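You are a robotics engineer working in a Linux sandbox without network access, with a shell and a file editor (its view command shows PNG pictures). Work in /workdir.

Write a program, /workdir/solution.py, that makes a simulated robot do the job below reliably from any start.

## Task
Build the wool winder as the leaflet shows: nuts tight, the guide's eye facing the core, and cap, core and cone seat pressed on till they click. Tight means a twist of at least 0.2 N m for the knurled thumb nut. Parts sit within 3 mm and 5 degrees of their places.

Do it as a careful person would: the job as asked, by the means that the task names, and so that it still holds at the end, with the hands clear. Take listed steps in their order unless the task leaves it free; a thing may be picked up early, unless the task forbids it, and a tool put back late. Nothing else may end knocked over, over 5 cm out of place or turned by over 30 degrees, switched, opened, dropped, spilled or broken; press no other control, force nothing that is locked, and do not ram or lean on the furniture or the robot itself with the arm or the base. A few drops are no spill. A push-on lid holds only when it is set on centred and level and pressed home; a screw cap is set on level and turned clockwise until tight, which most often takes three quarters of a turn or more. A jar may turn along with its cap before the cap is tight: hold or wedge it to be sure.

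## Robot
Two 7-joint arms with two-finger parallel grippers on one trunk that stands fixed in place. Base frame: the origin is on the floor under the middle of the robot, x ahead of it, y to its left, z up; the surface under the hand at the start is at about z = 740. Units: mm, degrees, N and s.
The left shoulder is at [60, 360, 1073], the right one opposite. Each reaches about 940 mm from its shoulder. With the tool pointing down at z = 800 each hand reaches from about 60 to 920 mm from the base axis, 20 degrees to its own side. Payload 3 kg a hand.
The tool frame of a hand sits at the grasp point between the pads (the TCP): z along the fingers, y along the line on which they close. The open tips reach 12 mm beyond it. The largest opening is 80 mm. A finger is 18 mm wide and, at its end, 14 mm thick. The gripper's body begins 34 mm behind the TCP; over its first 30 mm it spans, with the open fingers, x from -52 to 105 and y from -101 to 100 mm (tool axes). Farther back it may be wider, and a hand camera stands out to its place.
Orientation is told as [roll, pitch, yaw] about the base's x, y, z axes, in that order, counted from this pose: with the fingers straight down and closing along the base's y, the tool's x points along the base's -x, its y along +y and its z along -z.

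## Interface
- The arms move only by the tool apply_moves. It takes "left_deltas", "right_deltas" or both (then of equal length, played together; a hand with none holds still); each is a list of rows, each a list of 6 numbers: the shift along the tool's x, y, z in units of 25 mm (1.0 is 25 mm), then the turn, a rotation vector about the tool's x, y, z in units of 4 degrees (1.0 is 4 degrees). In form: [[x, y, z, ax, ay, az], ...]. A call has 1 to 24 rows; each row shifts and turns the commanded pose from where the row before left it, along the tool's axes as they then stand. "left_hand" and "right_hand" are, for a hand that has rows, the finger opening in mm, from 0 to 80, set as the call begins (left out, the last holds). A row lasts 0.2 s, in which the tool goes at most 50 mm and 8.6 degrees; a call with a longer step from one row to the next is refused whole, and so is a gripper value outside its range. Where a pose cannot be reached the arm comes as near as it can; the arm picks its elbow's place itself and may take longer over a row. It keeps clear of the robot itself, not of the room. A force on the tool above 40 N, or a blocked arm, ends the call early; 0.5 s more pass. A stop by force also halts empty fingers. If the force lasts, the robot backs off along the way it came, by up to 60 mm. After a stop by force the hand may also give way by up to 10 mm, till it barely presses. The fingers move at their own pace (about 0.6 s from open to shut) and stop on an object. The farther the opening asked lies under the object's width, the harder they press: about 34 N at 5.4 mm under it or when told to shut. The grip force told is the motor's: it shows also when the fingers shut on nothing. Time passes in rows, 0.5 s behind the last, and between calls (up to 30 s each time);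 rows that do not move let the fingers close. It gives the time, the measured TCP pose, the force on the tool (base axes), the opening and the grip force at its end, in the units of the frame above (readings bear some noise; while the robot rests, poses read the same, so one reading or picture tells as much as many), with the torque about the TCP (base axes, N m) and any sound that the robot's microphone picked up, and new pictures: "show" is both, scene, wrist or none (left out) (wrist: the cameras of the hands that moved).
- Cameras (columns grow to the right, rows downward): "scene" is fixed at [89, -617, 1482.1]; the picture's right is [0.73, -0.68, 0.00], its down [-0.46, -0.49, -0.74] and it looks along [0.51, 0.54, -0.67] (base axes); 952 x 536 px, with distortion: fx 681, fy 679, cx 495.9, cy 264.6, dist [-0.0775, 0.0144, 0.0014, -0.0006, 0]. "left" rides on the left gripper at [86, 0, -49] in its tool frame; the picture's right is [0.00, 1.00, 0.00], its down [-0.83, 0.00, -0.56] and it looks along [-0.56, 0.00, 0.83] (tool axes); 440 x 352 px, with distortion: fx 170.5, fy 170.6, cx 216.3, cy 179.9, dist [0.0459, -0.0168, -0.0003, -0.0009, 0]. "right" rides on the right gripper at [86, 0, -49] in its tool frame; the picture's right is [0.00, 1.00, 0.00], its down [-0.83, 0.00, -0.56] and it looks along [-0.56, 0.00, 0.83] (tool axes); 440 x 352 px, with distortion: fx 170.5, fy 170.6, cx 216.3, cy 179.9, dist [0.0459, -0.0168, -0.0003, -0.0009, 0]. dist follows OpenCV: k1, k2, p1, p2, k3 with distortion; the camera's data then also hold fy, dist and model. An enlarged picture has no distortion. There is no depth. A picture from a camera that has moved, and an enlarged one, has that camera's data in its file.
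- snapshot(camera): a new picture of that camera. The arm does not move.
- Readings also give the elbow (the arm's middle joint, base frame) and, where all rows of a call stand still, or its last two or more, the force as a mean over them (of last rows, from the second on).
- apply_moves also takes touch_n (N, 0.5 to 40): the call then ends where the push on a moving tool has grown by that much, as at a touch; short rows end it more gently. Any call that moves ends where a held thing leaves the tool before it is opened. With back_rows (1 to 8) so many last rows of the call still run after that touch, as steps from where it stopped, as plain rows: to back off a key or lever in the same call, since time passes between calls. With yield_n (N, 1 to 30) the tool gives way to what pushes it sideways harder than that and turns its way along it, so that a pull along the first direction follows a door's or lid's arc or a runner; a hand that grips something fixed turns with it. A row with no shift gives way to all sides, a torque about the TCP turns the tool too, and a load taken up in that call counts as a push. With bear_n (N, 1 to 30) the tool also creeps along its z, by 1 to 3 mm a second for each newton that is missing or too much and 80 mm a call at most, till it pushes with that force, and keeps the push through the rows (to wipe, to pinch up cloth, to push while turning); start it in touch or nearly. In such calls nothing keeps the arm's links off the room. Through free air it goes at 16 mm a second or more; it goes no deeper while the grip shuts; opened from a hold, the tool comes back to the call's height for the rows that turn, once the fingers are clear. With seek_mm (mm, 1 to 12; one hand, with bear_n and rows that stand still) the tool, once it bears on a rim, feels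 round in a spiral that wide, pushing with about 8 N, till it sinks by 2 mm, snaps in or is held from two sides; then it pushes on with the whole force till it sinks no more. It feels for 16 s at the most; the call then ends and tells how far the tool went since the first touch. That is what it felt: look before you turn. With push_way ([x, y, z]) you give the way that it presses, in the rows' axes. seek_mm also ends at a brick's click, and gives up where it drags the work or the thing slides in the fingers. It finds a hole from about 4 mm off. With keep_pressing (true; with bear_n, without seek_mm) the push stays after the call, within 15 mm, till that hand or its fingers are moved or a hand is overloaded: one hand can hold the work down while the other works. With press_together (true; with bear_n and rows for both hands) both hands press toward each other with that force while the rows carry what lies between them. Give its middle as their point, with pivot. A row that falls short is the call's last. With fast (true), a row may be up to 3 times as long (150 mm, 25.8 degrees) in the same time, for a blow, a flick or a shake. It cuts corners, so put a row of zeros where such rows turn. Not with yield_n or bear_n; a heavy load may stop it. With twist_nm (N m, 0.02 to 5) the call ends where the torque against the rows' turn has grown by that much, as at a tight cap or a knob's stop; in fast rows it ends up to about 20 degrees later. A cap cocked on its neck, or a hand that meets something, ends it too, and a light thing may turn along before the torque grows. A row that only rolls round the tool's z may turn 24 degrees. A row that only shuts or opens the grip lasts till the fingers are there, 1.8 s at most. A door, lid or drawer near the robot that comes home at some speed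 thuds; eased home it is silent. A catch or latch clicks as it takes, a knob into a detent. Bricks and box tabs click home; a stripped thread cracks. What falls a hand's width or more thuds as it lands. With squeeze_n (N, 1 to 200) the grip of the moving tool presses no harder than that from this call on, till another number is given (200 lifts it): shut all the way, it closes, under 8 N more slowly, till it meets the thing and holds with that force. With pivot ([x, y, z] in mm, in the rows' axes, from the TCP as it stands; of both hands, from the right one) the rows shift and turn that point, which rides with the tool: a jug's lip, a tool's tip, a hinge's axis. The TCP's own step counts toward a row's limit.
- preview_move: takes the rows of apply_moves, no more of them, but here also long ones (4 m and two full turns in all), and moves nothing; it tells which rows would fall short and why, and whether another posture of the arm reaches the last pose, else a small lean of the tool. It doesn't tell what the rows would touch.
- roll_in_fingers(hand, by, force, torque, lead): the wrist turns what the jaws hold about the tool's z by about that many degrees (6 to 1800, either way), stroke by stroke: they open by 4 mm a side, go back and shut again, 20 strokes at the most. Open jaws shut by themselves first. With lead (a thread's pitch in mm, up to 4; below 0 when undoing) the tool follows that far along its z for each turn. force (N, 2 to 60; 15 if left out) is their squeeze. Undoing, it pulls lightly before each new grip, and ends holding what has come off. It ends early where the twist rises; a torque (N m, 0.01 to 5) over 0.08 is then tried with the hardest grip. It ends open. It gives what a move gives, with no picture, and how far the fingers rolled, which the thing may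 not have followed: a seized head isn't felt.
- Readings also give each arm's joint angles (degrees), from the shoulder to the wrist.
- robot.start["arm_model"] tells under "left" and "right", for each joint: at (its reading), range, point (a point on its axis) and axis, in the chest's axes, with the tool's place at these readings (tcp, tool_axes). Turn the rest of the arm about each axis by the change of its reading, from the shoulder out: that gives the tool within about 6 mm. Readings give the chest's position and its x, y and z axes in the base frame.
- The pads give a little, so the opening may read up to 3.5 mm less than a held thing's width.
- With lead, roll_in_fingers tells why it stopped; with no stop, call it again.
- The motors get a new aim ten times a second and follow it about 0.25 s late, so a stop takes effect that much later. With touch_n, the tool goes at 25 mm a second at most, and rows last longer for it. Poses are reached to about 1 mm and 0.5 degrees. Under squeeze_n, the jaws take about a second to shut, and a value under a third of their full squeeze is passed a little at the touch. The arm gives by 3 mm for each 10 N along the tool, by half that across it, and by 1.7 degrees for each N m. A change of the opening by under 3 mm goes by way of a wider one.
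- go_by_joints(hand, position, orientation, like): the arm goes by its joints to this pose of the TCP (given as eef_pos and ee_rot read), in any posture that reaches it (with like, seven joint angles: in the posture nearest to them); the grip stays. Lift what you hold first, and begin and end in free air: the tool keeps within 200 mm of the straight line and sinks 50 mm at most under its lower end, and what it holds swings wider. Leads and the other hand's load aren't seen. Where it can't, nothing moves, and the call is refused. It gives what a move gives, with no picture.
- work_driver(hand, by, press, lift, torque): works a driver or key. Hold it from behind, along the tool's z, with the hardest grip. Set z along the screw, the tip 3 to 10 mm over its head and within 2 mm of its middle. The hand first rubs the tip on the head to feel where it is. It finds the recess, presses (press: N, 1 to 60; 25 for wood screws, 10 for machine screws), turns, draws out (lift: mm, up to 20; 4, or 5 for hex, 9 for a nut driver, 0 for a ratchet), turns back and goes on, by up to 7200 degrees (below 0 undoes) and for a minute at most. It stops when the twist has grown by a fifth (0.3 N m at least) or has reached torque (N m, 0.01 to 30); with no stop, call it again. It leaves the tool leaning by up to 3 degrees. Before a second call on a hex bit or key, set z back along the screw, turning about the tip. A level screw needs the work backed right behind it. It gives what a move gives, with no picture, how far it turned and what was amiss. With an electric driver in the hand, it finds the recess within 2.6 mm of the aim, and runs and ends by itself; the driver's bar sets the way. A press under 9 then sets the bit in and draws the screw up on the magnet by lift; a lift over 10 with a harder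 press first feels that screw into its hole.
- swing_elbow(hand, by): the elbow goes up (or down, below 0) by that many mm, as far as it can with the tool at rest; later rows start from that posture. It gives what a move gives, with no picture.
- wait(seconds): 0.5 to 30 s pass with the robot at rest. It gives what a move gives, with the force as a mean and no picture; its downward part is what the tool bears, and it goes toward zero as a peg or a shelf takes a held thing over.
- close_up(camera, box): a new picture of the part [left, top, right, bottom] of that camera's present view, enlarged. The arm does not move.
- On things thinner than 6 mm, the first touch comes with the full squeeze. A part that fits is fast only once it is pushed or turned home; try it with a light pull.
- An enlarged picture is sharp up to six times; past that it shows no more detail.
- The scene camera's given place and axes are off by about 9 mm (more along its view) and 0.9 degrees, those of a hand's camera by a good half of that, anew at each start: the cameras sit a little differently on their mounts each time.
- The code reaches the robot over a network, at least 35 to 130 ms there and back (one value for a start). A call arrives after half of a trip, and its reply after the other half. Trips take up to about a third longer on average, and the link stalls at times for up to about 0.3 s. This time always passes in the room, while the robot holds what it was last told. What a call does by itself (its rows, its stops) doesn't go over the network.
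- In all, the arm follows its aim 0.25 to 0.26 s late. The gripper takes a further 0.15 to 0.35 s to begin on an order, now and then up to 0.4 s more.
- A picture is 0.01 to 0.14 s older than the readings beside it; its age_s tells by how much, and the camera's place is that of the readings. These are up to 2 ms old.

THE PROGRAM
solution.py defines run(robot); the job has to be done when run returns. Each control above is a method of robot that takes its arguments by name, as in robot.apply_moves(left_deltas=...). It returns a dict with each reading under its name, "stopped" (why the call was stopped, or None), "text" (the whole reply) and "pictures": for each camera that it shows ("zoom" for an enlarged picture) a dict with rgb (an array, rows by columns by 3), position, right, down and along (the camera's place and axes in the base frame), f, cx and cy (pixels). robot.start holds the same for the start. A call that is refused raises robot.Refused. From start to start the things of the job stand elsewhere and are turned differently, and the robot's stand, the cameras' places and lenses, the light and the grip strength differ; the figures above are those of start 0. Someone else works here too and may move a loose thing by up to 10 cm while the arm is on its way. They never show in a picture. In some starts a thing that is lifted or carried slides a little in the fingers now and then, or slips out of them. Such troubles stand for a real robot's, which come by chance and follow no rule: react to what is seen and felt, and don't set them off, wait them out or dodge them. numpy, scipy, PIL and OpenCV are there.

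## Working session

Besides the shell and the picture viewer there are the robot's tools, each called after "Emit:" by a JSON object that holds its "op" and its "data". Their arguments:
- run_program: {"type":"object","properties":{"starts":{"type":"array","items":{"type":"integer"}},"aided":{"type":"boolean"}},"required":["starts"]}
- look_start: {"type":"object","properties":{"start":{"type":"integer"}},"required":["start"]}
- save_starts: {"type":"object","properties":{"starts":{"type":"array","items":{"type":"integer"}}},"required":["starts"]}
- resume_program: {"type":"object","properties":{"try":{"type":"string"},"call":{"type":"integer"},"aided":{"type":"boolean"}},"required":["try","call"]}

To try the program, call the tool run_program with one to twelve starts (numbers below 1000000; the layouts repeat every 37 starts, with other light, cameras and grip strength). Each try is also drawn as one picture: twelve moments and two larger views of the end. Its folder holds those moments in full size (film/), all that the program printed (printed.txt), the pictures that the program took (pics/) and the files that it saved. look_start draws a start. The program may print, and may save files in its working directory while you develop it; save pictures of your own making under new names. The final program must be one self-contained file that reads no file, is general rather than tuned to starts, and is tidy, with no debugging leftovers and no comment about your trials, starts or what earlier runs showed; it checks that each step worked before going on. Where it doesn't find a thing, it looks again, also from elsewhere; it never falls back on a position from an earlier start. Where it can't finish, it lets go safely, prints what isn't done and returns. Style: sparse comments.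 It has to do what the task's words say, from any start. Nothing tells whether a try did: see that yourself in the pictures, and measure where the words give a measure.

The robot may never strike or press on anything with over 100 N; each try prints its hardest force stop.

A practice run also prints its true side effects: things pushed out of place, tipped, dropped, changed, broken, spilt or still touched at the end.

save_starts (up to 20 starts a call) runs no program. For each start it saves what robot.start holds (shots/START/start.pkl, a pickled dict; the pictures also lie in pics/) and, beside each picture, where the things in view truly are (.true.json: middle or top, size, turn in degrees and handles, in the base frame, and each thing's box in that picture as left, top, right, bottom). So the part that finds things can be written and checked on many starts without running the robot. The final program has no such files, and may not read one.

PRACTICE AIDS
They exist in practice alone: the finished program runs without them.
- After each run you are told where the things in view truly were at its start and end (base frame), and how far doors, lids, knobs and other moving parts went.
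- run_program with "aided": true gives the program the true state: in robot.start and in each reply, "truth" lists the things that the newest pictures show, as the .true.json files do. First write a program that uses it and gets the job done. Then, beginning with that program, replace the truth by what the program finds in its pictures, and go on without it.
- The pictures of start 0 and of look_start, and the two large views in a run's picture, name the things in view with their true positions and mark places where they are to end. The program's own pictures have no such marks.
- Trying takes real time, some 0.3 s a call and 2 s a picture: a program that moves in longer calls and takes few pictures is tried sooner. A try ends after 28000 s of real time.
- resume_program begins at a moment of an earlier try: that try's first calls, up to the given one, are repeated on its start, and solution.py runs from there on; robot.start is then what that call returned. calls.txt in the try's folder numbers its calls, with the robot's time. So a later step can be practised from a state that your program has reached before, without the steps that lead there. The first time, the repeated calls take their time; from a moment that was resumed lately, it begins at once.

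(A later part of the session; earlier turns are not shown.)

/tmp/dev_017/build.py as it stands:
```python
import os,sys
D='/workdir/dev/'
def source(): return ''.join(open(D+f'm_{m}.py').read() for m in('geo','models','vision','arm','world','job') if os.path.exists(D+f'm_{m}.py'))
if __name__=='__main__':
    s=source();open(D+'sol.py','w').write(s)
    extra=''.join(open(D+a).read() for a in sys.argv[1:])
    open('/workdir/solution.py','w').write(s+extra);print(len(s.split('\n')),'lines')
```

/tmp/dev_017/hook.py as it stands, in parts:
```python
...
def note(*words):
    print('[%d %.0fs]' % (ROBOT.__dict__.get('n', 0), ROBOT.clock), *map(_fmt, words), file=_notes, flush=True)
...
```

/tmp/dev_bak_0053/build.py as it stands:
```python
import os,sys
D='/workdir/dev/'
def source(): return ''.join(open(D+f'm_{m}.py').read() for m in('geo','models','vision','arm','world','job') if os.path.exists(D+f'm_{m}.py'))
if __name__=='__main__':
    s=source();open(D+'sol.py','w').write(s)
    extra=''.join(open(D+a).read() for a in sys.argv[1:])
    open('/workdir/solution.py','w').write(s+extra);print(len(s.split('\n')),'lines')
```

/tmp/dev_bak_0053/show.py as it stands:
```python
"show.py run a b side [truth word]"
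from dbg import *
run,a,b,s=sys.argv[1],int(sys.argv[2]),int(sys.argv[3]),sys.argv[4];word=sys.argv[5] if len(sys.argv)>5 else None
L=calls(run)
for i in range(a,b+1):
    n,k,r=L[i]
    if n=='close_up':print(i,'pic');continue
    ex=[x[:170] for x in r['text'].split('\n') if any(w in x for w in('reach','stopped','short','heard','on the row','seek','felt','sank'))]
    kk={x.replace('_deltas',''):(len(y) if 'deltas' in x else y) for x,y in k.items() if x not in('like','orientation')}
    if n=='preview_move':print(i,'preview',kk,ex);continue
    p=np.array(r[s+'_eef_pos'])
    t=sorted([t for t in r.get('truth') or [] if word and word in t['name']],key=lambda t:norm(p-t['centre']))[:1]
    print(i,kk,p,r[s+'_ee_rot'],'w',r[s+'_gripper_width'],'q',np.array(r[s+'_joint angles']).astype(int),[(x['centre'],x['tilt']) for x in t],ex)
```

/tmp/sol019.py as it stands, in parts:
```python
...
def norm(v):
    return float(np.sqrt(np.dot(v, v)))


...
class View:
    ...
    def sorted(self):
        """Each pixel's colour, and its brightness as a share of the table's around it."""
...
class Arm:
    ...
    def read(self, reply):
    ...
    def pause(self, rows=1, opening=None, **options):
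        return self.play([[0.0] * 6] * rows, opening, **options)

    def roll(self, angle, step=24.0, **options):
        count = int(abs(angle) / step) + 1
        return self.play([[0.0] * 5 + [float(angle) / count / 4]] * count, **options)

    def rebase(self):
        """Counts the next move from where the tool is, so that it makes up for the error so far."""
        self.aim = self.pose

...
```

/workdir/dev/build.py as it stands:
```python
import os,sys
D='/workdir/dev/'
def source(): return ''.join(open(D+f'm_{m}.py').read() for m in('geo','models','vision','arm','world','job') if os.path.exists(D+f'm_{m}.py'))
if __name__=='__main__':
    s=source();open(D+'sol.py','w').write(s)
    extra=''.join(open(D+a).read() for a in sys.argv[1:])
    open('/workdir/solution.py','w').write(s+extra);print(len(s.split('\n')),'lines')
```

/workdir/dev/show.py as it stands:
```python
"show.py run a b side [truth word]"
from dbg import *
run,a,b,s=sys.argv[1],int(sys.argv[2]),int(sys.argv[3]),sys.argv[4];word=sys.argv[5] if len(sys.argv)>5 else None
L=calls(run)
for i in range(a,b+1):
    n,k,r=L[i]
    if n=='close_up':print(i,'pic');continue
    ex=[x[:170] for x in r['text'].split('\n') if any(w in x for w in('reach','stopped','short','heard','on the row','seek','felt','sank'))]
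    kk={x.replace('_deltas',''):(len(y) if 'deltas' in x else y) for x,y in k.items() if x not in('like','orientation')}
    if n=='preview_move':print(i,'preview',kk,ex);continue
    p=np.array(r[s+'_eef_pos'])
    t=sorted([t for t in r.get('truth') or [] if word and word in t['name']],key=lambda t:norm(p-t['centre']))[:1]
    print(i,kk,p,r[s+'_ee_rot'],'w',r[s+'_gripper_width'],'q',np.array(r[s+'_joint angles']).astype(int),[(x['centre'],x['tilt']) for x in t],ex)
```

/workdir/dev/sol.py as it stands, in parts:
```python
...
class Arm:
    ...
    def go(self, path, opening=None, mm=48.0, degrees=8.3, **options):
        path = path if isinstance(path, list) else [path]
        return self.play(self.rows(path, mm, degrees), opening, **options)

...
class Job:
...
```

View /workdir/runs/020_start7/film.png

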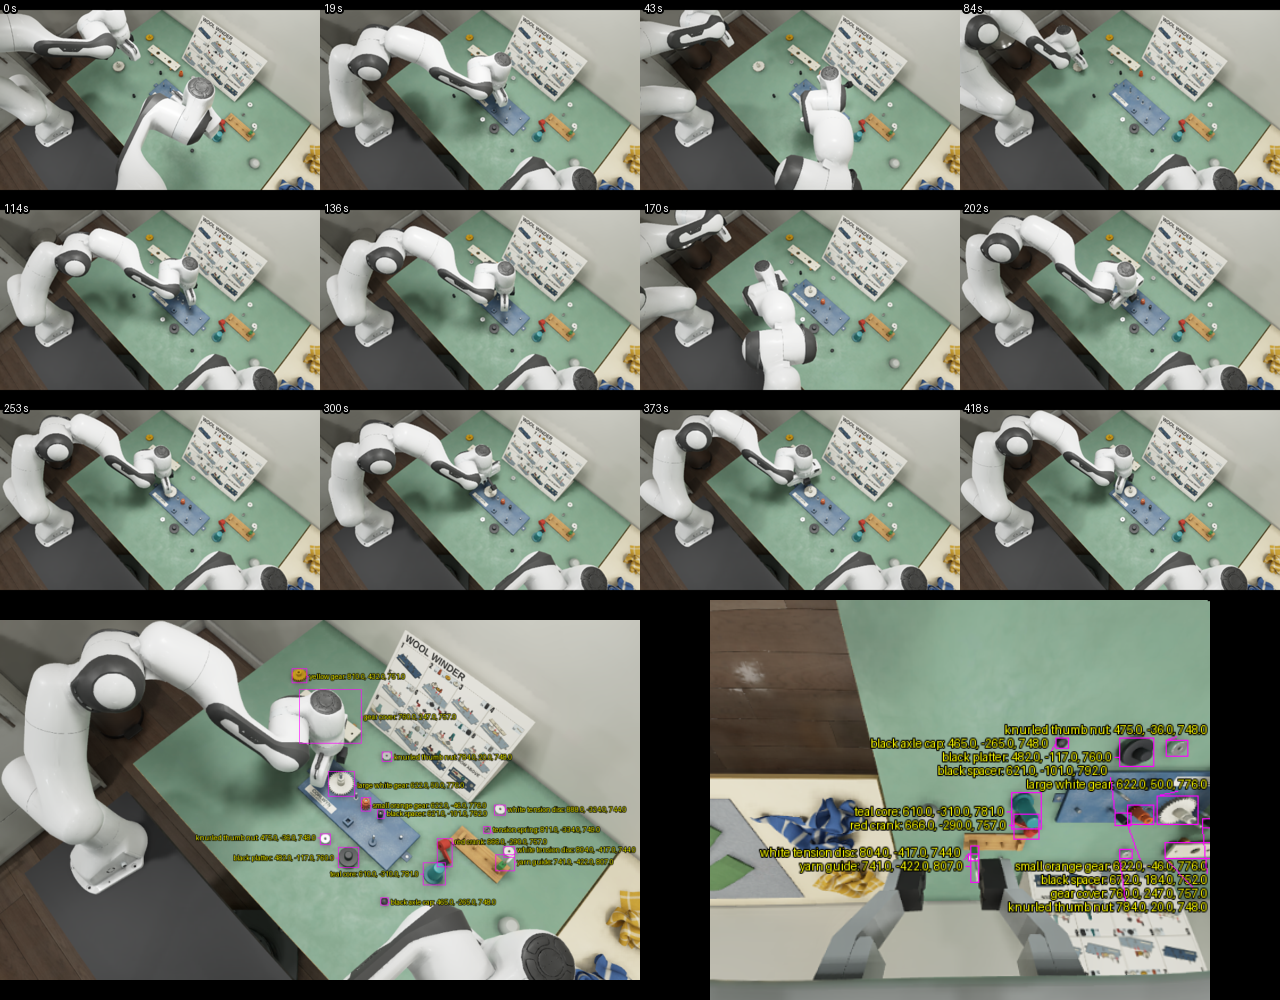

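```bash
cd /workdir/dev && cat > exp3.py <<'E'

_steps=leaflet_steps
def leaflet_steps(): return _steps()[3:8]
_count=[0]
def _tighten(arm,span):
    robot=arm.robot;_count[0]+=1
    def nut():
        r=robot.apply_moves(**{arm.side+'_deltas':[[0.]*6]},show='both')
        return [(t['centre'][2],t['yaw']) for t in r.get('truth') or [] if 'nut' in t['name'] and norm((np.array(t['centre'])-arm.pose.p)[:2])<6]
    def say(w): note('X',w,'yaw',arm.pose.yaw,'w',arm.width,'T',arm.torque,bool(arm.stopped),nut())
    home=arm.pose
    def regrip():
        arm.pause(opening=34);arm.go(home);arm.pause(opening=0,squeeze_n=200)
    arm.pause(opening=0,squeeze_n=200);say('shut')
    if _count[0]==1:
        for tw,step in((0.12,2),(0.16,2),(0.2,2),(0.24,2),(0.28,2),(0.24,8),(0.28,8),(0.32,8),(0.28,23),(0.35,23)):
            arm.roll(46,step,twist_nm=tw);say(f'twist {tw} step {step}');regrip()
        for bear in(10,25):
            arm.roll(40,2,twist_nm=0.3,bear_n=bear);say(f'bear {bear}');regrip()
    else:
        arm.pause(opening=34)
        for tq in (0.2,0.2,0.25,0.35):
            r=robot.roll_in_fingers(hand=arm.side,by=180,force=60,torque=tq,lead=1.0);arm.read(r);arm.rebase()
            note('X',[x for x in r['text'].split('\n') if not x.startswith(('left_','right_','chest'))]);say('rif %s'%tq)
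    regrip();arm.pause(opening=34);arm.roll(60);arm.pause(opening=0,squeeze_n=200)
    for k in range(16):
        arm.roll(-3,1.6);say('undo')
    return True
Job.tighten=staticmethod(_tighten)
E
python build.py hook.py exp3.py
```

```text
2115 lines
```

Emit:
{"op": "run_program", "data": {"starts": [7,8], "aided": true}}

```text
start 7: the program ran to its end; ended at 599 s after 336 calls; force stops 1, the hardest at 40 N; side effects: none; picture: runs/021_start7/film.png
truly, at the start (base frame, mm): large white gear middle [524.0, 405.0, 762.0], turned 164.0 degrees; yellow gear middle [810.0, 432.0, 751.0], turned -40.0 degrees; small orange gear middle [750.0, 89.0, 762.0], turned -172.0 degrees; black spacer middle [672.0, 184.0, 752.0], turned 9.0 degrees; black spacer middle [457.0, 184.0, 752.0], turned -65.0 degrees; gear cover middle [760.0, 247.0, 757.0], turned -88.0 degrees; red crank middle [666.0, -290.0, 757.0], turned 69.0 degrees; black platter middle [482.0, -117.0, 760.0], turned -78.0 degrees; yarn guide middle [741.0, -422.0, 807.0], turned -1.0 degrees; white tension disc middle [888.0, -324.0, 744.0], turned -121.0 degrees; white tension disc middle [804.0, -417.0, 744.0], turned 176.0 degrees; tension spring middle [811.0, -334.0, 749.0], turned 135.0 degrees; black axle cap middle [465.0, -265.0, 748.0], turned -40.0 degrees; teal core middle [610.0, -310.0, 781.0], turned 97.0 degrees; knurled thumb nut middle [686.0, 279.0, 748.0], turned 20.0 degrees; knurled thumb nut middle [475.0, -36.0, 748.0], turned -146.0 degrees
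truly, at the end (base frame, mm): large white gear middle [524.0, 405.0, 762.0], turned 164.0 degrees; yellow gear middle [810.0, 432.0, 751.0], turned -40.0 degrees; small orange gear middle [750.0, 89.0, 762.0], turned -172.0 degrees; black spacer middle [622.0, -100.0, 764.0], turned -79.0 degrees; gear cover middle [622.0, 3.0, 780.0], turned -90.0 degrees; red crank middle [666.0, -290.0, 757.0], turned 69.0 degrees; black platter middle [482.0, -117.0, 760.0], turned -78.0 degrees; yarn guide middle [741.0, -422.0, 807.0], turned -1.0 degrees; white tension disc middle [888.0, -324.0, 744.0], turned -121.0 degrees; white tension disc middle [804.0, -417.0, 744.0], turned 176.0 degrees; tension spring middle [811.0, -334.0, 749.0], turned 135.0 degrees; black axle cap middle [465.0, -265.0, 748.0], turned -40.0 degrees; teal core middle [610.0, -310.0, 781.0], turned 97.0 degrees; knurled thumb nut middle [686.0, 279.0, 748.0], turned 20.0 degrees; knurled thumb nut middle [622.0, 105.0, 793.0], turned -98.0 degrees; knurled thumb nut middle [622.0, -100.0, 791.0], turned -37.0 degrees
cpu 50 s, clock 599 s

start 8: the program ran to its end; ended at 598 s after 367 calls; force stops 0; side effects: none; picture: runs/021_start8/film.png
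truly, at the start (base frame, mm): large white gear middle [537.0, 337.0, 762.0], turned 177.0 degrees; yellow gear middle [509.0, 446.0, 751.0], turned -15.0 degrees; small orange gear middle [668.0, 464.0, 762.0], turned -89.0 degrees; black spacer middle [889.0, 360.0, 752.0], turned -37.0 degrees; black spacer middle [686.0, 329.0, 752.0], turned -151.0 degrees; gear cover middle [762.0, 406.0, 757.0], turned -92.0 degrees; red crank middle [702.0, -197.0, 753.0], turned -47.0 degrees; black platter middle [896.0, -359.0, 760.0], turned 3.0 degrees; yarn guide middle [795.0, -313.0, 807.0], turned 9.0 degrees; white tension disc middle [771.0, -17.0, 744.0], turned 93.0 degrees; white tension disc middle [833.0, -80.0, 744.0], turned -31.0 degrees; tension spring middle [561.0, -169.0, 749.0], turned 5.0 degrees; black axle cap middle [756.0, -91.0, 748.0], turned 57.0 degrees; teal core middle [893.0, -174.0, 781.0], turned -37.0 degrees; knurled thumb nut middle [754.0, 194.0, 748.0], turned 170.0 degrees; knurled thumb nut middle [838.0, 34.0, 748.0], turned 156.0 degrees
truly, at the end (base frame, mm): large white gear middle [537.0, 337.0, 762.0], turned 177.0 degrees; yellow gear middle [509.0, 446.0, 751.0], turned -15.0 degrees; small orange gear middle [668.0, 464.0, 762.0], turned -89.0 degrees; black spacer middle [672.0, 0.0, 764.0], turned -37.0 degrees; gear cover middle [673.0, 102.0, 780.0], turned -90.0 degrees; red crank middle [702.0, -197.0, 753.0], turned -47.0 degrees; black platter middle [896.0, -359.0, 760.0], turned 3.0 degrees; yarn guide middle [795.0, -313.0, 807.0], turned 9.0 degrees; white tension disc middle [771.0, -17.0, 744.0], turned 93.0 degrees; white tension disc middle [833.0, -80.0, 744.0], turned -31.0 degrees; tension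 spring middle [561.0, -169.0, 749.0], turned 5.0 degrees; black axle cap middle [756.0, -91.0, 748.0], turned 57.0 degrees; teal core middle [893.0, -174.0, 781.0], turned -37.0 degrees; knurled thumb nut middle [672.0, 205.0, 791.0], turned -178.0 degrees; knurled thumb nut middle [672.0, 0.0, 791.0], turned 170.0 degrees; knurled thumb nut middle [829.0, 160.0, 748.0], turned 13.0 degrees
cpu 49 s, clock 598 s
```

```bash
cd /workdir/dev && for s in 7 8; do echo "== $s"; grep " X \|stroke \|TROUBLE\|== screw\|lowered\|sought" /workdir/runs/021_start$s/notes.txt | sed 's/stopped in row.*/STOP/' | cut -c1-260; done
```

```text
== 7
[47 100s]   lowered 0.51 force [-0.3 -1.3 -0.2] off [ 0.37 -0.52]
[60 120s]   lowered 0.22 force [ 0.  -3.4  1.3] off [-0.05 -1.  ]
[73 142s]   lowered 1.86 force [-0.1 -0.2  0.6] off [0.18 0.19]
[86 160s]   lowered 5.69 force [ 0.5 -0.5 -0.3] off [-0.04 -0.27]
[89 163s] == screw thumb nut
[94 176s]   stroke 300.1 z 48.2 w 26.5 [ 0.5 -0.6  0.5] [-0.03  0.03 -0.02] None
[99 187s]   stroke 300.2 z 47.5 w 26.6 [ 1.1  0.4 -0.5] [ 0.02 -0.02  0.  ] None
[104 198s]   stroke 300.4 z 46.4 w 26.8 [-0.4  1.8  0.8] [ 0.    0.04 -0.01] None
[109 208s]   stroke 177.4 z 46.0 w 26.1 [ 0.5 -0.7 -0.3] [-0.04  0.    0.02] STOP
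[113 214s] X shut yaw -99.4 w 25.5 T [0.07 0.05 0.03] False ((794.0 -112.0))
[115 221s] X twist 0.12 step 2 yaw -122.7 w 25.5 T [-0.09 -0.07 -0.07] True ((794.0 -136.0))
[120 231s] X twist 0.16 step 2 yaw -125.2 w 25.9 T [ 0.01 -0.03 -0.06] True ((794.0 -163.0))
[125 241s] X twist 0.2 step 2 yaw -131.2 w 25.6 T [ 0.    0.05 -0.08] True ((794.0 -177.0))
[130 250s] X twist 0.24 step 2 yaw -114.9 w 25.8 T [ 0.02  0.03 -0.08] True ((794.0 171.0))
[135 260s] X twist 0.28 step 2 yaw -145.0 w 26.3 T [ 0.   -0.01  0.  ] False ((794.0 125.0))
[140 268s] X twist 0.24 step 8 yaw -145.3 w 25.7 T [ 0.03 -0.02 -0.01] False ((793.0 79.0))
[145 275s] X twist 0.28 step 8 yaw -145.1 w 26.3 T [0.01 0.02 0.01] False ((793.0 33.0))
[150 282s] X twist 0.32 step 8 yaw -145.2 w 25.6 T [-0.09 -0.13 -0.01] False ((793.0 -13.0))
[155 289s] X twist 0.28 step 23 yaw -145.8 w 26.1 T [-0.02 -0.01 -0.05] False ((793.0 -59.0))
[160 296s] X twist 0.35 step 23 yaw -145.3 w 25.7 T [-0.04 -0.03  0.01] False ((793.0 -103.0))
[165 306s] X bear 10 yaw -139.0 w 26.3 T [0.   0.08 0.05] False ((793.0 -143.0))
[170 313s] X bear 25 yaw -102.8 w 25.5 T [ 0.04 -0.03  0.01] True ((793.0 -148.0))
[181 326s] X undo yaw -156.6 w 25.7 T [-0.05 -0.04 -0.02] False ((793.0 -144.0))
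[183 328s] X undo yaw -153.5 w 25.7 T [-0.03 -0.05 -0.02] False ((793.0 -140.0))
[185 330s] X undo yaw -150.4 w 25.7 T [-0.03 -0.08 -0.01] False ((793.0 -137.0))
[187 332s] X undo yaw -147.4 w 25.7 T [-0.02 -0.02 -0.03] False ((793.0 -134.0))
[189 334s] X undo yaw -144.5 w 25.7 T [-0.05 -0.14 -0.04] False ((793.0 -131.0))
[191 336s] X undo yaw -141.7 w 25.7 T [-0.05 -0.1  -0.06] False ((793.0 -128.0))
[193 338s] X undo yaw -138.6 w 25.7 T [-0.02 -0.02 -0.03] False ((793.0 -125.0))
[195 340s] X undo yaw -135.1 w 25.7 T [ 0.05  0.02 -0.01] False ((793.0 -121.0))
[197 342s] X undo yaw -132.4 w 25.7 T [-0.01  0.    0.05] False ((793.0 -119.0))
[199 344s] X undo yaw -129.6 w 25.7 T [ 0.01 -0.02  0.  ] False ((793.0 -116.0))
[201 346s] X undo yaw -126.6 w 25.7 T [0.12 0.23 0.01] False ((793.0 -113.0))
[203 347s] X undo yaw -123.5 w 25.7 T [ 0.    0.02 -0.02] False ((793.0 -110.0))
[205 349s] X undo yaw -120.4 w 25.7 T [-0.06  0.03 -0.01] False ((793.0 -106.0))
[207 351s] X undo yaw -117.5 w 25.7 T [ 0.09  0.15 -0.01] False ((793.0 -103.0))
[209 353s] X undo yaw -114.6 w 25.7 T [ 0.03 -0.13  0.01] False ((793.0 -101.0))
[211 355s] X undo yaw -111.6 w 25.7 T [-0.02 -0.05  0.  ] False ((793.0 -98.0))
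[237 394s]   lowered 6.12 force [-0.1  0.3 -0.4] off [ 0.16 -0.03]
[240 397s] == screw thumb nut
[245 408s]   stroke 300.1 z 47.7 w 25.9 [-6.3  4.6  1.1] [ 0.07 -0.06  0.01] None
[250 419s]   stroke 300.1 z 47.3 w 25.7 [-6.9  5.6  1.2] [-0.02  0.08 -0.02] None
[255 430s]   stroke 300.0 z 46.2 w 25.9 [-3.9  2.1  0.1] [ 0.03 -0.09 -0.01] None
[260 440s]   stroke 300.0 z 45.6 w 25.9 [-6.3  5.7  1.7] [ 0.08  0.   -0.01] None
[265 451s]   stroke 300.1 z 44.6 w 25.8 [-4.4  3.1  1.4] [ 0.01 -0.03  0.  ] None
[270 462s]   stroke 300.5 z 43.5 w 25.9 [-3.5  3.   0.9] [ 0.03  0.01 -0.01] None
[275 472s]   stroke 299.9 z 42.6 w 26.2 [-5.9  3.3  0.7] [ 0.08  0.05 -0.03] None
[280 482s]   stroke 58.3 z 43.0 w 25.9 [1.  2.5 0.7] [-0.06 -0.01  0.06] STOP
[284 486s] X shut yaw -116.2 w 25.6 T [-0.09 -0.1   0.02] False ()
[286 501s] X (clock: 501.2 stops so far: 1, the hardest at 40 N fingers rolled: 2.0 strokes: 2 stopped: the twist at the wrist rose to the torque asked for)
[287 502s] X rif 0.2 yaw -126.3 w 40.7 T [-0.01  0.   -0.05] True ()
[288 515s] X (clock: 514.8 stops so far: 1, the hardest at 40 N fingers rolled: 1.0 strokes: 2 stopped: the twist at the wrist rose to the torque asked for)
[289 516s] X rif 0.2 yaw -127.6 w 40.7 T [-0.04 -0.04  0.03] True ()
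[290 528s] X (clock: 528.5 stops so far: 1, the hardest at 40 N fingers rolled: 2.0 strokes: 2 stopped: the twist at the wrist rose to the torque asked for)
[291 529s] X rif 0.25 yaw -132.2 w 40.7 T [ 0.01 -0.01 -0.01] True ()
[292 541s] X (clock: 540.7 stops so far: 1, the hardest at 40 N fingers rolled: 180.0 strokes: 2)
[293 542s] X rif 0.35 yaw 47.5 w 40.8 T [ 0.03  0.02 -0.01] False ((791.0 -62.0))
[301 554s] X undo yaw -95.3 w 26.3 T [ 0.04  0.1  -0.13] False ()
[303 556s] X undo yaw -92.4 w 26.4 T [-0.01  0.07 -0.19] False ()
[305 557s] X undo yaw -89.3 w 26.3 T [-0.01 -0.14 -0.07] False ()
[307 560s] X undo yaw -86.0 w 26.3 T [-0.01 -0.02 -0.11] False ()
[309 562s] X undo yaw -83.0 w 26.1 T [ 0.04  0.07 -0.06] False ()
[311 564s] X undo yaw -80.1 w 26.0 T [-0.01 -0.03 -0.05] False ()
[313 565s] X undo yaw -77.3 w 25.8 T [ 0.   -0.01 -0.17] False ()
[315 567s] X undo yaw -74.6 w 25.8 T [ 0.04 -0.05 -0.21] False ()
[317 569s] X undo yaw -71.2 w 25.8 T [-0.01 -0.03 -0.15] False ()
[319 571s] X undo yaw -68.4 w 25.8 T [ 0.11 -0.13 -0.26] False ()
[321 573s] X undo yaw -65.6 w 25.8 T [ 0.04 -0.16 -0.24] False ()
[323 575s] X undo yaw -62.3 w 25.8 T [-0.14  0.08 -0.13] False ()
[325 577s] X undo yaw -59.2 w 25.8 T [-0.09  0.12 -0.08] False ()
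[327 579s] X undo yaw -56.1 w 25.8 T [-0.03 -0.06 -0.06] False ()
[329 581s] X undo yaw -53.1 w 25.8 T [ 0.06 -0.01 -0.06] False ()
[331 583s] X undo yaw -50.2 w 25.8 T [ 0.12  0.01 -0.08] False ()
== 8
[47 98s]   lowered 20.55 force [ 5.3 -2.9 -1.4] off [ 0.21 -1.17]
[48 107s]   sought -0.56 force [-1.1  0.1  0.3] off [ 1.1 -1.5] clock: 107.0
[64 128s]   lowered 1.53 force [1.2 1.5 0. ] off [ 0.05 -0.42]
[78 149s]   lowered 22.61 force [ 0.1 -0.2  0. ] off [ 0.52 -2.04]
[79 154s]   sought 2.22 force [-0.2  0.6  2.7] off [-0.08 -0.29] clock: 153.7
[80 155s]   lowered 2.22 force [ 0.1  0.8 -0.2] off [-0.09 -0.29]
[81 164s]   sought 0.6 force [-1.2  0.9  1.8] off [-0.11 -0.22] clock: 163.8
[95 181s]   lowered 6.56 force [ 0.3 -0.9  0.3] off [ 0.19 -0.11]
[98 183s] == screw thumb nut
[104 198s]   stroke 300.6 z 50.4 w 25.9 [ 0.9 -3.6  0.3] [-0.02  0.   -0.03] None
[109 208s]   stroke 300.5 z 49.1 w 25.8 [ 0.8 -0.1  0.4] [ 0.03 -0.02  0.02] None
[114 217s]   stroke 300.9 z 48.1 w 25.9 [-7.1  0.1 -0.7] [ 0.01  0.07 -0.04] None
[119 228s]   stroke 300.8 z 47.9 w 25.8 [-2.3 -2.4  0.7] [ 0.05  0.06 -0.04] None
[124 237s]   stroke 300.2 z 47.3 w 25.9 [ 0.2 -0.1  1.9] [ 0.09  0.02 -0.01] None
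[129 248s]   stroke 299.8 z 46.4 w 25.5 [ 0.3  0.5 -1.4] [-0.02 -0.05 -0.01] None
[134 258s]   stroke 300.7 z 45.7 w 25.9 [-6.1 -0.7  1.3] [0.07 0.01 0.01] None
[139 267s]   stroke 64.5 z 45.3 w 26.1 [ 0.6  0.3 -0.7] [-0.09  0.   -0.1 ] STOP
[143 271s] X shut yaw -85.0 w 25.6 T [ 0.05 -0.06 -0.01] False ((791.0 163.0))
[145 273s] X twist 0.12 step 2 yaw -86.2 w 25.5 T [ 0.02  0.11 -0.14] True ((791.0 162.0))
[150 278s] X twist 0.16 step 2 yaw -86.1 w 26.0 T [-0.01 -0.19 -0.06] True ((791.0 160.0))
[155 284s] X twist 0.2 step 2 yaw -88.8 w 26.0 T [-0.01 -0.01 -0.07] True ((791.0 156.0))
[160 289s] X twist 0.24 step 2 yaw -87.1 w 25.9 T [-0.02 -0.07 -0.2 ] True ((791.0 153.0))
[165 294s] X twist 0.28 step 2 yaw -87.3 w 26.0 T [ 0.01  0.33 -0.06] True ((791.0 149.0))
[170 300s] X twist 0.24 step 8 yaw -85.7 w 25.4 T [-0.07  0.06  0.04] True ((791.0 141.0))
[175 304s] X twist 0.28 step 8 yaw -85.5 w 25.4 T [ 0.01 -0.03 -0.17] True ((791.0 140.0))
[180 310s] X twist 0.32 step 8 yaw -86.5 w 25.5 T [ 0.11  0.   -0.25] True ((791.0 138.0))
[185 314s] X twist 0.28 step 23 yaw -86.6 w 25.6 T [ 0.02  0.11 -0.05] True ((791.0 138.0))
[190 319s] X twist 0.35 step 23 yaw -89.6 w 25.1 T [-0.09 -0.01 -0.12] True ((791.0 135.0))
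[195 325s] X bear 10 yaw -90.4 w 25.3 T [ 0.09  0.31 -0.1 ] True ((791.0 135.0))
[200 331s] X bear 25 yaw -92.3 w 25.5 T [ 0.05  0.25 -0.17] True ((791.0 135.0))
[211 343s] X undo yaw -141.5 w 26.0 T [ 0.2   0.18 -0.4 ] False ((791.0 137.0))
[213 345s] X undo yaw -138.5 w 26.0 T [ 0.2   0.28 -0.28] False ((791.0 140.0))
[215 347s] X undo yaw -135.4 w 26.0 T [ 0.16  0.07 -0.32] False ((791.0 143.0))
[217 348s] X undo yaw -132.3 w 26.0 T [-0.13 -0.25 -0.29] False ((791.0 146.0))
[219 350s] X undo yaw -129.4 w 26.0 T [-0.01 -0.09 -0.26] False ((791.0 149.0))
[221 352s] X undo yaw -126.0 w 26.0 T [-0.01  0.05 -0.12] False ((791.0 152.0))
[223 355s] X undo yaw -123.0 w 26.0 T [ 0.03 -0.19 -0.08] False ((791.0 155.0))
[225 357s] X undo yaw -120.2 w 26.0 T [-0.04 -0.17 -0.07] False ((791.0 158.0))
[227 358s] X undo yaw -117.0 w 26.0 T [ 0.03  0.19 -0.07] False ((791.0 161.0))
[229 361s] X undo yaw -114.0 w 26.0 T [ 0.03 -0.09 -0.04] False ((791.0 164.0))
[231 363s] X undo yaw -111.0 w 26.0 T [ 0.01  0.   -0.05] False ((791.0 167.0))
[233 365s] X undo yaw -108.2 w 26.0 T [ 0.01 -0.06 -0.1 ] False ((791.0 170.0))
[235 367s] X undo yaw -105.1 w 26.0 T [ 0.02  0.03 -0.04] False ((791.0 173.0))
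[237 368s] X undo yaw -102.0 w 26.0 T [-0.01  0.02 -0.05] False ((791.0 176.0))
[239 370s] X undo yaw -98.9 w 26.0 T [ 0.    0.01 -0.01] False ((791.0 179.0))
[241 372s] X undo yaw -96.2 w 26.0 T [-0.01 -0.01 -0.05] False ((791.0 -178.0))
[270 408s]   lowered 6.73 force [ 0.7  0.1 -0.1] off [-0.19  0.28]
[273 410s] == screw thumb nut
[278 422s]   stroke 300.3 z 47.9 w 26.3 [-1.5  4.1  0.4] [ 0.    0.03 -0.03] None
[283 432s]   stroke 300.7 z 48.1 w 26.5 [0.7 3.5 0.7] [-0.06  0.03  0.08] None
[288 443s]   stroke 300.3 z 47.1 w 25.8 [-3.9  5.5  2.5] [ 0.02 -0.02 -0.02] None
[293 454s]   stroke 300.5 z 45.9 w 26.1 [ 1.   0.  -0.2] [ 0.06  0.   -0.01] None
[298 464s]   stroke 300.1 z 45.7 w 25.9 [-2.9  1.7  0.2] [ 0.09 -0.02 -0.03] None
[303 474s]   stroke 300.6 z 44.8 w 25.8 [-2.7  3.   2.2] [ 0.11 -0.06  0.01] None
[308 484s]   stroke 300.3 z 43.7 w 26.0 [-0.8  2.3  0.6] [ 0.12 -0.08 -0.01] None
[313 492s]   stroke 56.8 z 43.0 w 25.8 [0.3 1.8 0.7] [-0.1  -0.02  0.04] STOP
[317 496s] X shut yaw -101.6 w 25.4 T [0.07 0.1  0.03] False ((791.0 156.0))
[319 511s] X (clock: 511.2 fingers rolled: 12.0 strokes: 2 stopped: the twist at the wrist rose to the torque asked for)
[320 512s] X rif 0.2 yaw -115.2 w 39.4 T [-0.03 -0.01 -0.02] True ((791.0 140.0))
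[321 525s] X (clock: 524.6 fingers rolled: 0.0 strokes: 2 stopped: the twist at the wrist rose to the torque asked for)
[322 525s] X rif 0.2 yaw -115.6 w 40.5 T [ 0.   -0.01  0.  ] True ((791.0 139.0))
[323 538s] X (clock: 538.3 fingers rolled: 1.0 strokes: 2 stopped: the twist at the wrist rose to the torque asked for)
[324 539s] X rif 0.25 yaw -116.6 w 39.3 T [-0.03 -0.01  0.01] True ((791.0 138.0))
[325 552s] X (clock: 552.0 fingers rolled: 2.0 strokes: 2 stopped: the twist at the wrist rose to the torque asked for)
[326 553s] X rif 0.35 yaw -124.0 w 40.3 T [ 0.01 -0.01 -0.01] True ((791.0 131.0))
[334 562s] X undo yaw -159.0 w 25.5 T [-0.2  -0.05 -0.07] False ((791.0 131.0))
[336 564s] X undo yaw -156.2 w 25.5 T [-0.2   0.   -0.16] False ((791.0 131.0))
[338 566s] X undo yaw -153.4 w 25.3 T [-0.09 -0.03 -0.3 ] False ((791.0 132.0))
[340 567s] X undo yaw -149.9 w 25.3 T [ 0.21  0.17 -0.18] False ((791.0 135.0))
[342 569s] X undo yaw -147.2 w 25.3 T [-0.19 -0.07 -0.21] False ((791.0 137.0))
[344 571s] X undo yaw -144.1 w 25.3 T [ 0.21  0.17 -0.17] False ((791.0 140.0))
[346 573s] X undo yaw -141.1 w 25.3 T [ 0.01 -0.06 -0.2 ] False ((791.0 143.0))
[348 575s] X undo yaw -137.9 w 25.3 T [-0.17 -0.24 -0.13] False ((791.0 146.0))
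[350 577s] X undo yaw -135.0 w 25.3 T [-0.02 -0.05 -0.08] False ((791.0 149.0))
[352 579s] X undo yaw -131.8 w 25.3 T [ 0.   -0.04 -0.04] False ((791.0 152.0))
[354 580s] X undo yaw -129.1 w 25.3 T [-0.04 -0.07 -0.05] False ((791.0 155.0))
[356 582s] X undo yaw -125.9 w 25.3 T [-0.08 -0.06 -0.03] False ((791.0 158.0))
[358 584s] X undo yaw -123.1 w 25.3 T [ 0.02  0.   -0.01] False ((791.0 161.0))
[360 586s] X undo yaw -120.0 w 25.3 T [ 0.   -0.07  0.01] False ((791.0 164.0))
[362 588s] X undo yaw -116.7 w 25.3 T [ 0.    0.02 -0.03] False ((791.0 167.0))
[364 591s] X undo yaw -113.9 w 25.3 T [0.05 0.04 0.01] False ((791.0 170.0))
```

```bash
cd /workdir/dev && cat > screws.py <<'E'
import glob,re,sys
for d in sorted(glob.glob('/workdir/runs/'+sys.argv[1]+'*')):
    try:N=open(d+'/notes.txt').read().split('\n')
    except Exception:continue
    line='';tot=0;run=0
    for l in N+['] == fit']:
        if '] == fit' in l or '== press' in l:
            if line:print(d[-11:],line[:260])
            line='';tot=0
        if '] screw ' in l and not line:line='%s span %s z0 %s:'%(l.split()[3],l.split()[5],l.strip(']').split()[-1])
        if ' stroke ' in l:
            tot+=float(l.split()[3])
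            if 'stopped' in l:line+=' S%d'%tot
        elif '  torque ' in l:line+=' %d'%(100*float(re.findall(r'-?\d+\.\d*',l.split(']')[2])[2]))
        if 'not tight' in l:line+=' |';tot+=110
E
python screws.py '01[0-9]'
```

```text
014_start15 left span 300 z0 6.06: S2165 S4320
014_start17 left span 300 z0 6.49: S2160 S4325
015_start17 right span 300 z0 6.37: S2169 20 35
015_start17 right span 300 z0 6.14: S2170 4 21 13 15 23 12
016_start17 right span 116 z0 5.92: S2169 11 22 22 8 12 12
/017_start0 left span 300 z0 5.77: S2179 36
/017_start0 left span 300 z0 5.71: S2160 20 19 11 1 25
/017_start0 right span 116 z0 5.64: S2171 23 33
017_start12 left span 300 z0 5.82: S2158 5 7 21 24
017_start12 left span 300 z0 5.99: S2180 19 18 17 10 3 6 28
017_start14 left span 300 z0 5.7: S2163 23 17 9 -5 24
017_start14 left span 300 z0 5.6: S2157 9 6 39
017_start14 right span 116 z0 6.66: S2148 23 19 30
/017_start3 left span 300 z0 5.98: S2178 31
/017_start3 left span 300 z0 5.98: S2170 28
/017_start3 right span 116 z0 6.49: S2114 23 32
/018_start1 left span 300 z0 6.14: S2164 49
/018_start1 left span 300 z0 5.61: S2177 33
/018_start2 left span 300 z0 5.14: S2179 22 28
/018_start2 right span 300 z0 5.52: S2177 26
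/018_start2 right span 116 z0 6.98: S2167 31
/018_start4 right span 300 z0 6.17: S2156 18 10 10 28
/018_start4 right span 300 z0 5.43: S2156 -3 21 36
/018_start4 right span 116 z0 5.72: S2181 17 17 9 -6 22 32
/018_start5 left span 300 z0 6.06: S2179 24
/018_start5 left span 300 z0 5.91: S2180 23 18 34
/018_start5 right span 116 z0 5.41: S2129 15 17 -5 1 22 31
019_start10 left span 300 z0 6.14: S2171 5 13 8 -7 23 16 15 9 2 -1 15 20 17 11 | S2283 15 18 13 -4 10 24
019_start10 left span 300 z0 5.2: S2177 24
019_start10 right span 112 z0 6.85: S2102 4 5 11 17 18 19 5 5 2 21 20 19 15 -17 | S2217 5 2 -2 10 16 15 11 11 -1 13 20 16 12 2 | S2329 11 11 6 11 23 14 11 10 3 11 21 17 13 12 | S2555 5 15 4 11 15 17 13 7 5 -2 21 20 9 13 | S2668 13 10 7 0 13 25
019_start11 left span 300 z0 6.15: S2182 27
019_start11 left span 300 z0 5.8: S2187 8 -13 26
019_start11 right span 116 z0 6.99: S2133 23 26
019_start38 left span 300 z0 5.45: S2164 40
019_start38 left span 300 z0 5.65: S2238 36
019_start38 right span 112 z0 6.2: S2185 5 40
019_start49 left span 300 z0 6.14: S2163 22 22 13 3 10 30
019_start49 left span 300 z0 6.45: S2157 15 9 -2 24
019_start49 right span 116 z0 6.53: S2178 30
/019_start7 left span 300 z0 5.77: S1057 8 6 10 12 3 15 11 12 18 11 15 15 13 12 | S2182 -4 15 19 17 13 6 -1 21 20 11 10 15 0 12 | S2313 6 4 16 15 13 13 8 10 17 19 14 9 5 -6 | S2445 10 1 11 22 20 16 15 -4 11 23 14 9 6 2 | S2560 10 7 9 19 22 15 10 -1 12 16 16 14 4 11 | S267
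/019_start8 left span 300 z0 5.91: S2168 36
/019_start8 left span 300 z0 6.68: S2160 44
/019_start8 right span 116 z0 6.55: S2767 33
/019_start9 left span 300 z0 6.35: S2178 34
/019_start9 left span 300 z0 6.: S2340 -7 25
/019_start9 right span 116 z0 6.47: S2135 35
```

```bash
cd /workdir/dev && export OMP_NUM_THREADS=1 OPENBLAS_NUM_THREADS=1 && sed -n '/^\[37[0-9] /,/^\[41[0-9] /p' /workdir/runs/019_start38/notes.txt | cut -c1-200; tail -22 /workdir/runs/019_start38/notes.txt | grep verify | cut -c1-150; python show.py 019_start38 376 392 right spring | cut -c1-260; cat pics.py; python pics.py 019_start38 376-410
```

```text
[372 690s]   lowered 23.66 force [ 0.  -0.1  1.8] off [-0.64 -0.33]
[373 694s]   sought 0.87 force [0.8 0.  1.4] off [ 0.05 -0.43] clock: 693.9
[376 696s]   verify tension disc 0.78 [-0.45 -0.55  0.51] turn 0.0
[376 696s] == fit tension spring
[378 700s] examine tension spring ((spacer 0.25) (axle cap 0.26) (tension spring 0.52)) [0.87 0.05 0.01]
[378 700s] grasp right tension spring tcp in part [ 0.  0. 16.] lean 0.0 roll (518.35 -155.51) q7 -139.6
[381 705s]   shut 12.6 error [-0.2   0.22 -1.52] force [ 0.3 -0.8  0. ]
[383 708s]   load (0.32 0.35) [ 4.05 -0.04 -3.84] [ 0.01 24.42 -0.  ]
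[383 708s]   base shift True [ 0.65 -0.22  0.  ]
[383 708s]   verify tension disc 0.85 [-0.35  0.3   0.07] turn -0.0
[383 708s]   verify tension disc 0.87 [ 0.13 -0.59  0.57] turn 0.0
[387 713s]   lowered 32.47 force [-2.6 -0.4  1.2] off [-1.33  0.42]
[388 718s]   sought 3.66 force [-0.5  0.3  2.7] off [-6.88 -0.58] clock: 717.5
[389 719s]   lowered 3.66 force [-0.3 -0.8  0.3] off [-6.88 -0.58]
[390 730s]   sought -7.31 force [-0.8 -0.3  1.4] off [-16.26   0.63] clock: 730.5
[393 733s]   verify tension spring 0.0 [-0.32  0.55 -0.33] turn 0.0
[395 736s]   verify tension spring 0.26 [-0.17  1.53 -0.02] turn -0.0
[397 743s] == fit thumb nut
[399 746s] examine thumb nut ((thumb nut 0.78)) [-0.22  0.03  0.01]
[399 746s] grasp left thumb nut tcp in part [ 0.   0.  15.2] lean 0.0 roll (536.85 -23.13) q7 -33.1
[402 750s]   shut 26.0 error [-0.89 -0.26  0.8 ] force [-0.6 -1.1 -0.3]
[404 756s]   load (0.71 0.65) [1.05 0.18 0.13] [-0.    0.53 -0.  ]
[404 756s]   base shift True [ 0.09  1.03 -0.  ]
[404 756s]   verify tension disc 0.6 [-0.25  0.63  0.13] turn 0.0
[404 756s]   verify tension disc 0.87 [0.33 1.34 0.15] turn 0.0
[404 756s]   verify tension spring 0.14 [-1.18 -1.32  0.13] turn 0.0
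[407 760s]   lowered 6.2 force [ 0.7 -3.2 -1.3] off [-0.03 -0.02]
[410 762s]   verify thumb nut 0.72 [ 0.57 -0.8  -0.11] turn 0.0
[532 946s]   verify cone seat 0.57 [ 0.59  0.42 -0.19] turn 0.0
[544 962s]   verify yarn guide 0.61 [ 0.19 -0.02  0.29] turn 1.43
[546 964s]   verify yarn guide 0.57 [-0.05  0.58  0.19] turn -2.92
376 pic
377 {'right': 12, 'right_hand': 50.0} [ 651.5 -417.3  798.4] [0.2, 0.0, 150.0] w 49.6 q [ -28   35   22  115  -23   33 -139] [([651.0, -416.0, 749.0], 0)] []
378 pic
379 {'right': 2, 'right_hand': 25.0} [ 651.6 -417.1  784.3] [-0.4, 0.0, 150.0] w 24.9 q [ -27   37   21  115  -24   31 -139] [([651.0, -416.0, 749.0], 0)] []
380 {'right': 6, 'touch_n': 12} [ 651.7 -416.8  754.6] [-0.4, 0.0, 150.0] w 24.9 q [ -26   41   19  114  -26   29 -138] [([651.0, -416.0, 749.0], 0)] []
381 {'right': 1, 'squeeze_n': 200, 'right_hand': 0.0} [ 651.6 -416.9  754.5] [-0.4, 0.0, 150.0] w 12.6 q [ -26   41   19  114  -26   29 -138] [([651.0, -417.0, 749.0], 0)] []
382 {'right': 13} [ 534.4 -135.5  842.7] [-0.1, -0.1, 179.8] w 12.5 q [ -12   23   36  131  -26   32 -136] [([534.0, -136.0, 837.0], 0)] []
383 pic
384 {'right': 3} [ 553.6 -135.9  832.7] [-0.1, -24.3, 180.0] w 12.5 q [ -13   38   38  109  -15   63 -147] [([551.0, -136.0, 828.0], 24)] []
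385 {'right': 1} [ 555.6 -136.6  831.5] [-0.2, -24.3, -180.0] w 12.5 q [ -13   38   38  109  -15   63 -147] [([553.0, -137.0, 827.0], 24)] []
386 {'right': 1} [ 554.7 -135.2  832.2] [0.3, -24.5, 179.3] w 12.5 q [ -13   38   38  109  -15   63 -146] [([552.0, -135.0, 827.0], 24)] []
387 {'right': 10, 'touch_n': 7.0} [ 553.4 -135.3  826.5] [0.2, -24.7, 179.5] w 12.5 q [ -13   39   38  109  -15   63 -147] [([551.0, -135.0, 822.0], 25)] ["stopped in row 4 (right hand): the force on the tool changed by as much as was asked; the commanded pose
388 {'right': 2, 'bear_n': 10, 'seek_mm': 4, 'push_way': [0.4134341741087161, 0.0003356339384095766, 0.9105339483121446]} [ 547.5 -136.5  797.6] [-0.8, -23.1, 180.0] w 12.5 q [ -13   40   36  111  -17   57 -146] [([545.0, -136.0, 793.0], 23)] ['stopped in row 
389 {'right': 2, 'touch_n': 7.0} [ 547.5 -136.5  797.6] [-0.8, -23.1, -180.0] w 12.5 q [ -13   40   36  111  -17   57 -146] [([545.0, -136.0, 793.0], 23)] ["stopped in row 2 (right hand): the force on the tool changed by as much as was asked; the commanded pos
390 {'right': 2, 'bear_n': 10, 'seek_mm': 4, 'push_way': [0.39233711660356146, 0.01284271362542873, 0.9197318368100229]} [ 538.  -135.4  786.6] [-1.1, -22.5, -179.2] w 12.6 q [ -13   41   36  113  -18   54 -146] [([535.0, -135.0, 782.0], 22)] ['stopped in row 
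391 {'right': 1, 'right_hand': 24.6} [ 538.  -135.4  786.6] [-1.1, -22.5, -179.2] w 24.7 q [ -13   41   36  113  -18   54 -146] [([535.0, -135.0, 761.0], 0)] []
392 {'right': 3} [ 554.8 -135.5  826.3] [-1.1, -22.4, -179.2] w 24.7 q [ -14   38   38  111  -16   60 -147] [([535.0, -135.0, 761.0], 0)] []
"pics.py run call call ... -> /tmp/a.png"
from dbg import *
L=calls(sys.argv[1]);ims=[]
idx=[]
for a in sys.argv[2:]:
    lo,_,hi=a.partition('-');idx+=[i for i in range(int(lo),int(hi or lo)+1) if L[i][0]=='close_up']
for i in idx:
    im=cv2.resize(opened(L[i][2])['pictures']['zoom']['rgb'][...,::-1],(330,264),interpolation=cv2.INTER_AREA).copy()
    cv2.putText(im,str(i),(4,18),0,.6,(0,255,255),2);ims.append(im)
while len(ims)%5 and len(ims)>5: ims.append(ims[0]*0)
cv2.imwrite('/tmp/a.png',np.vstack([np.hstack(ims[i:i+5]) for i in range(0,len(ims),5)]))
```

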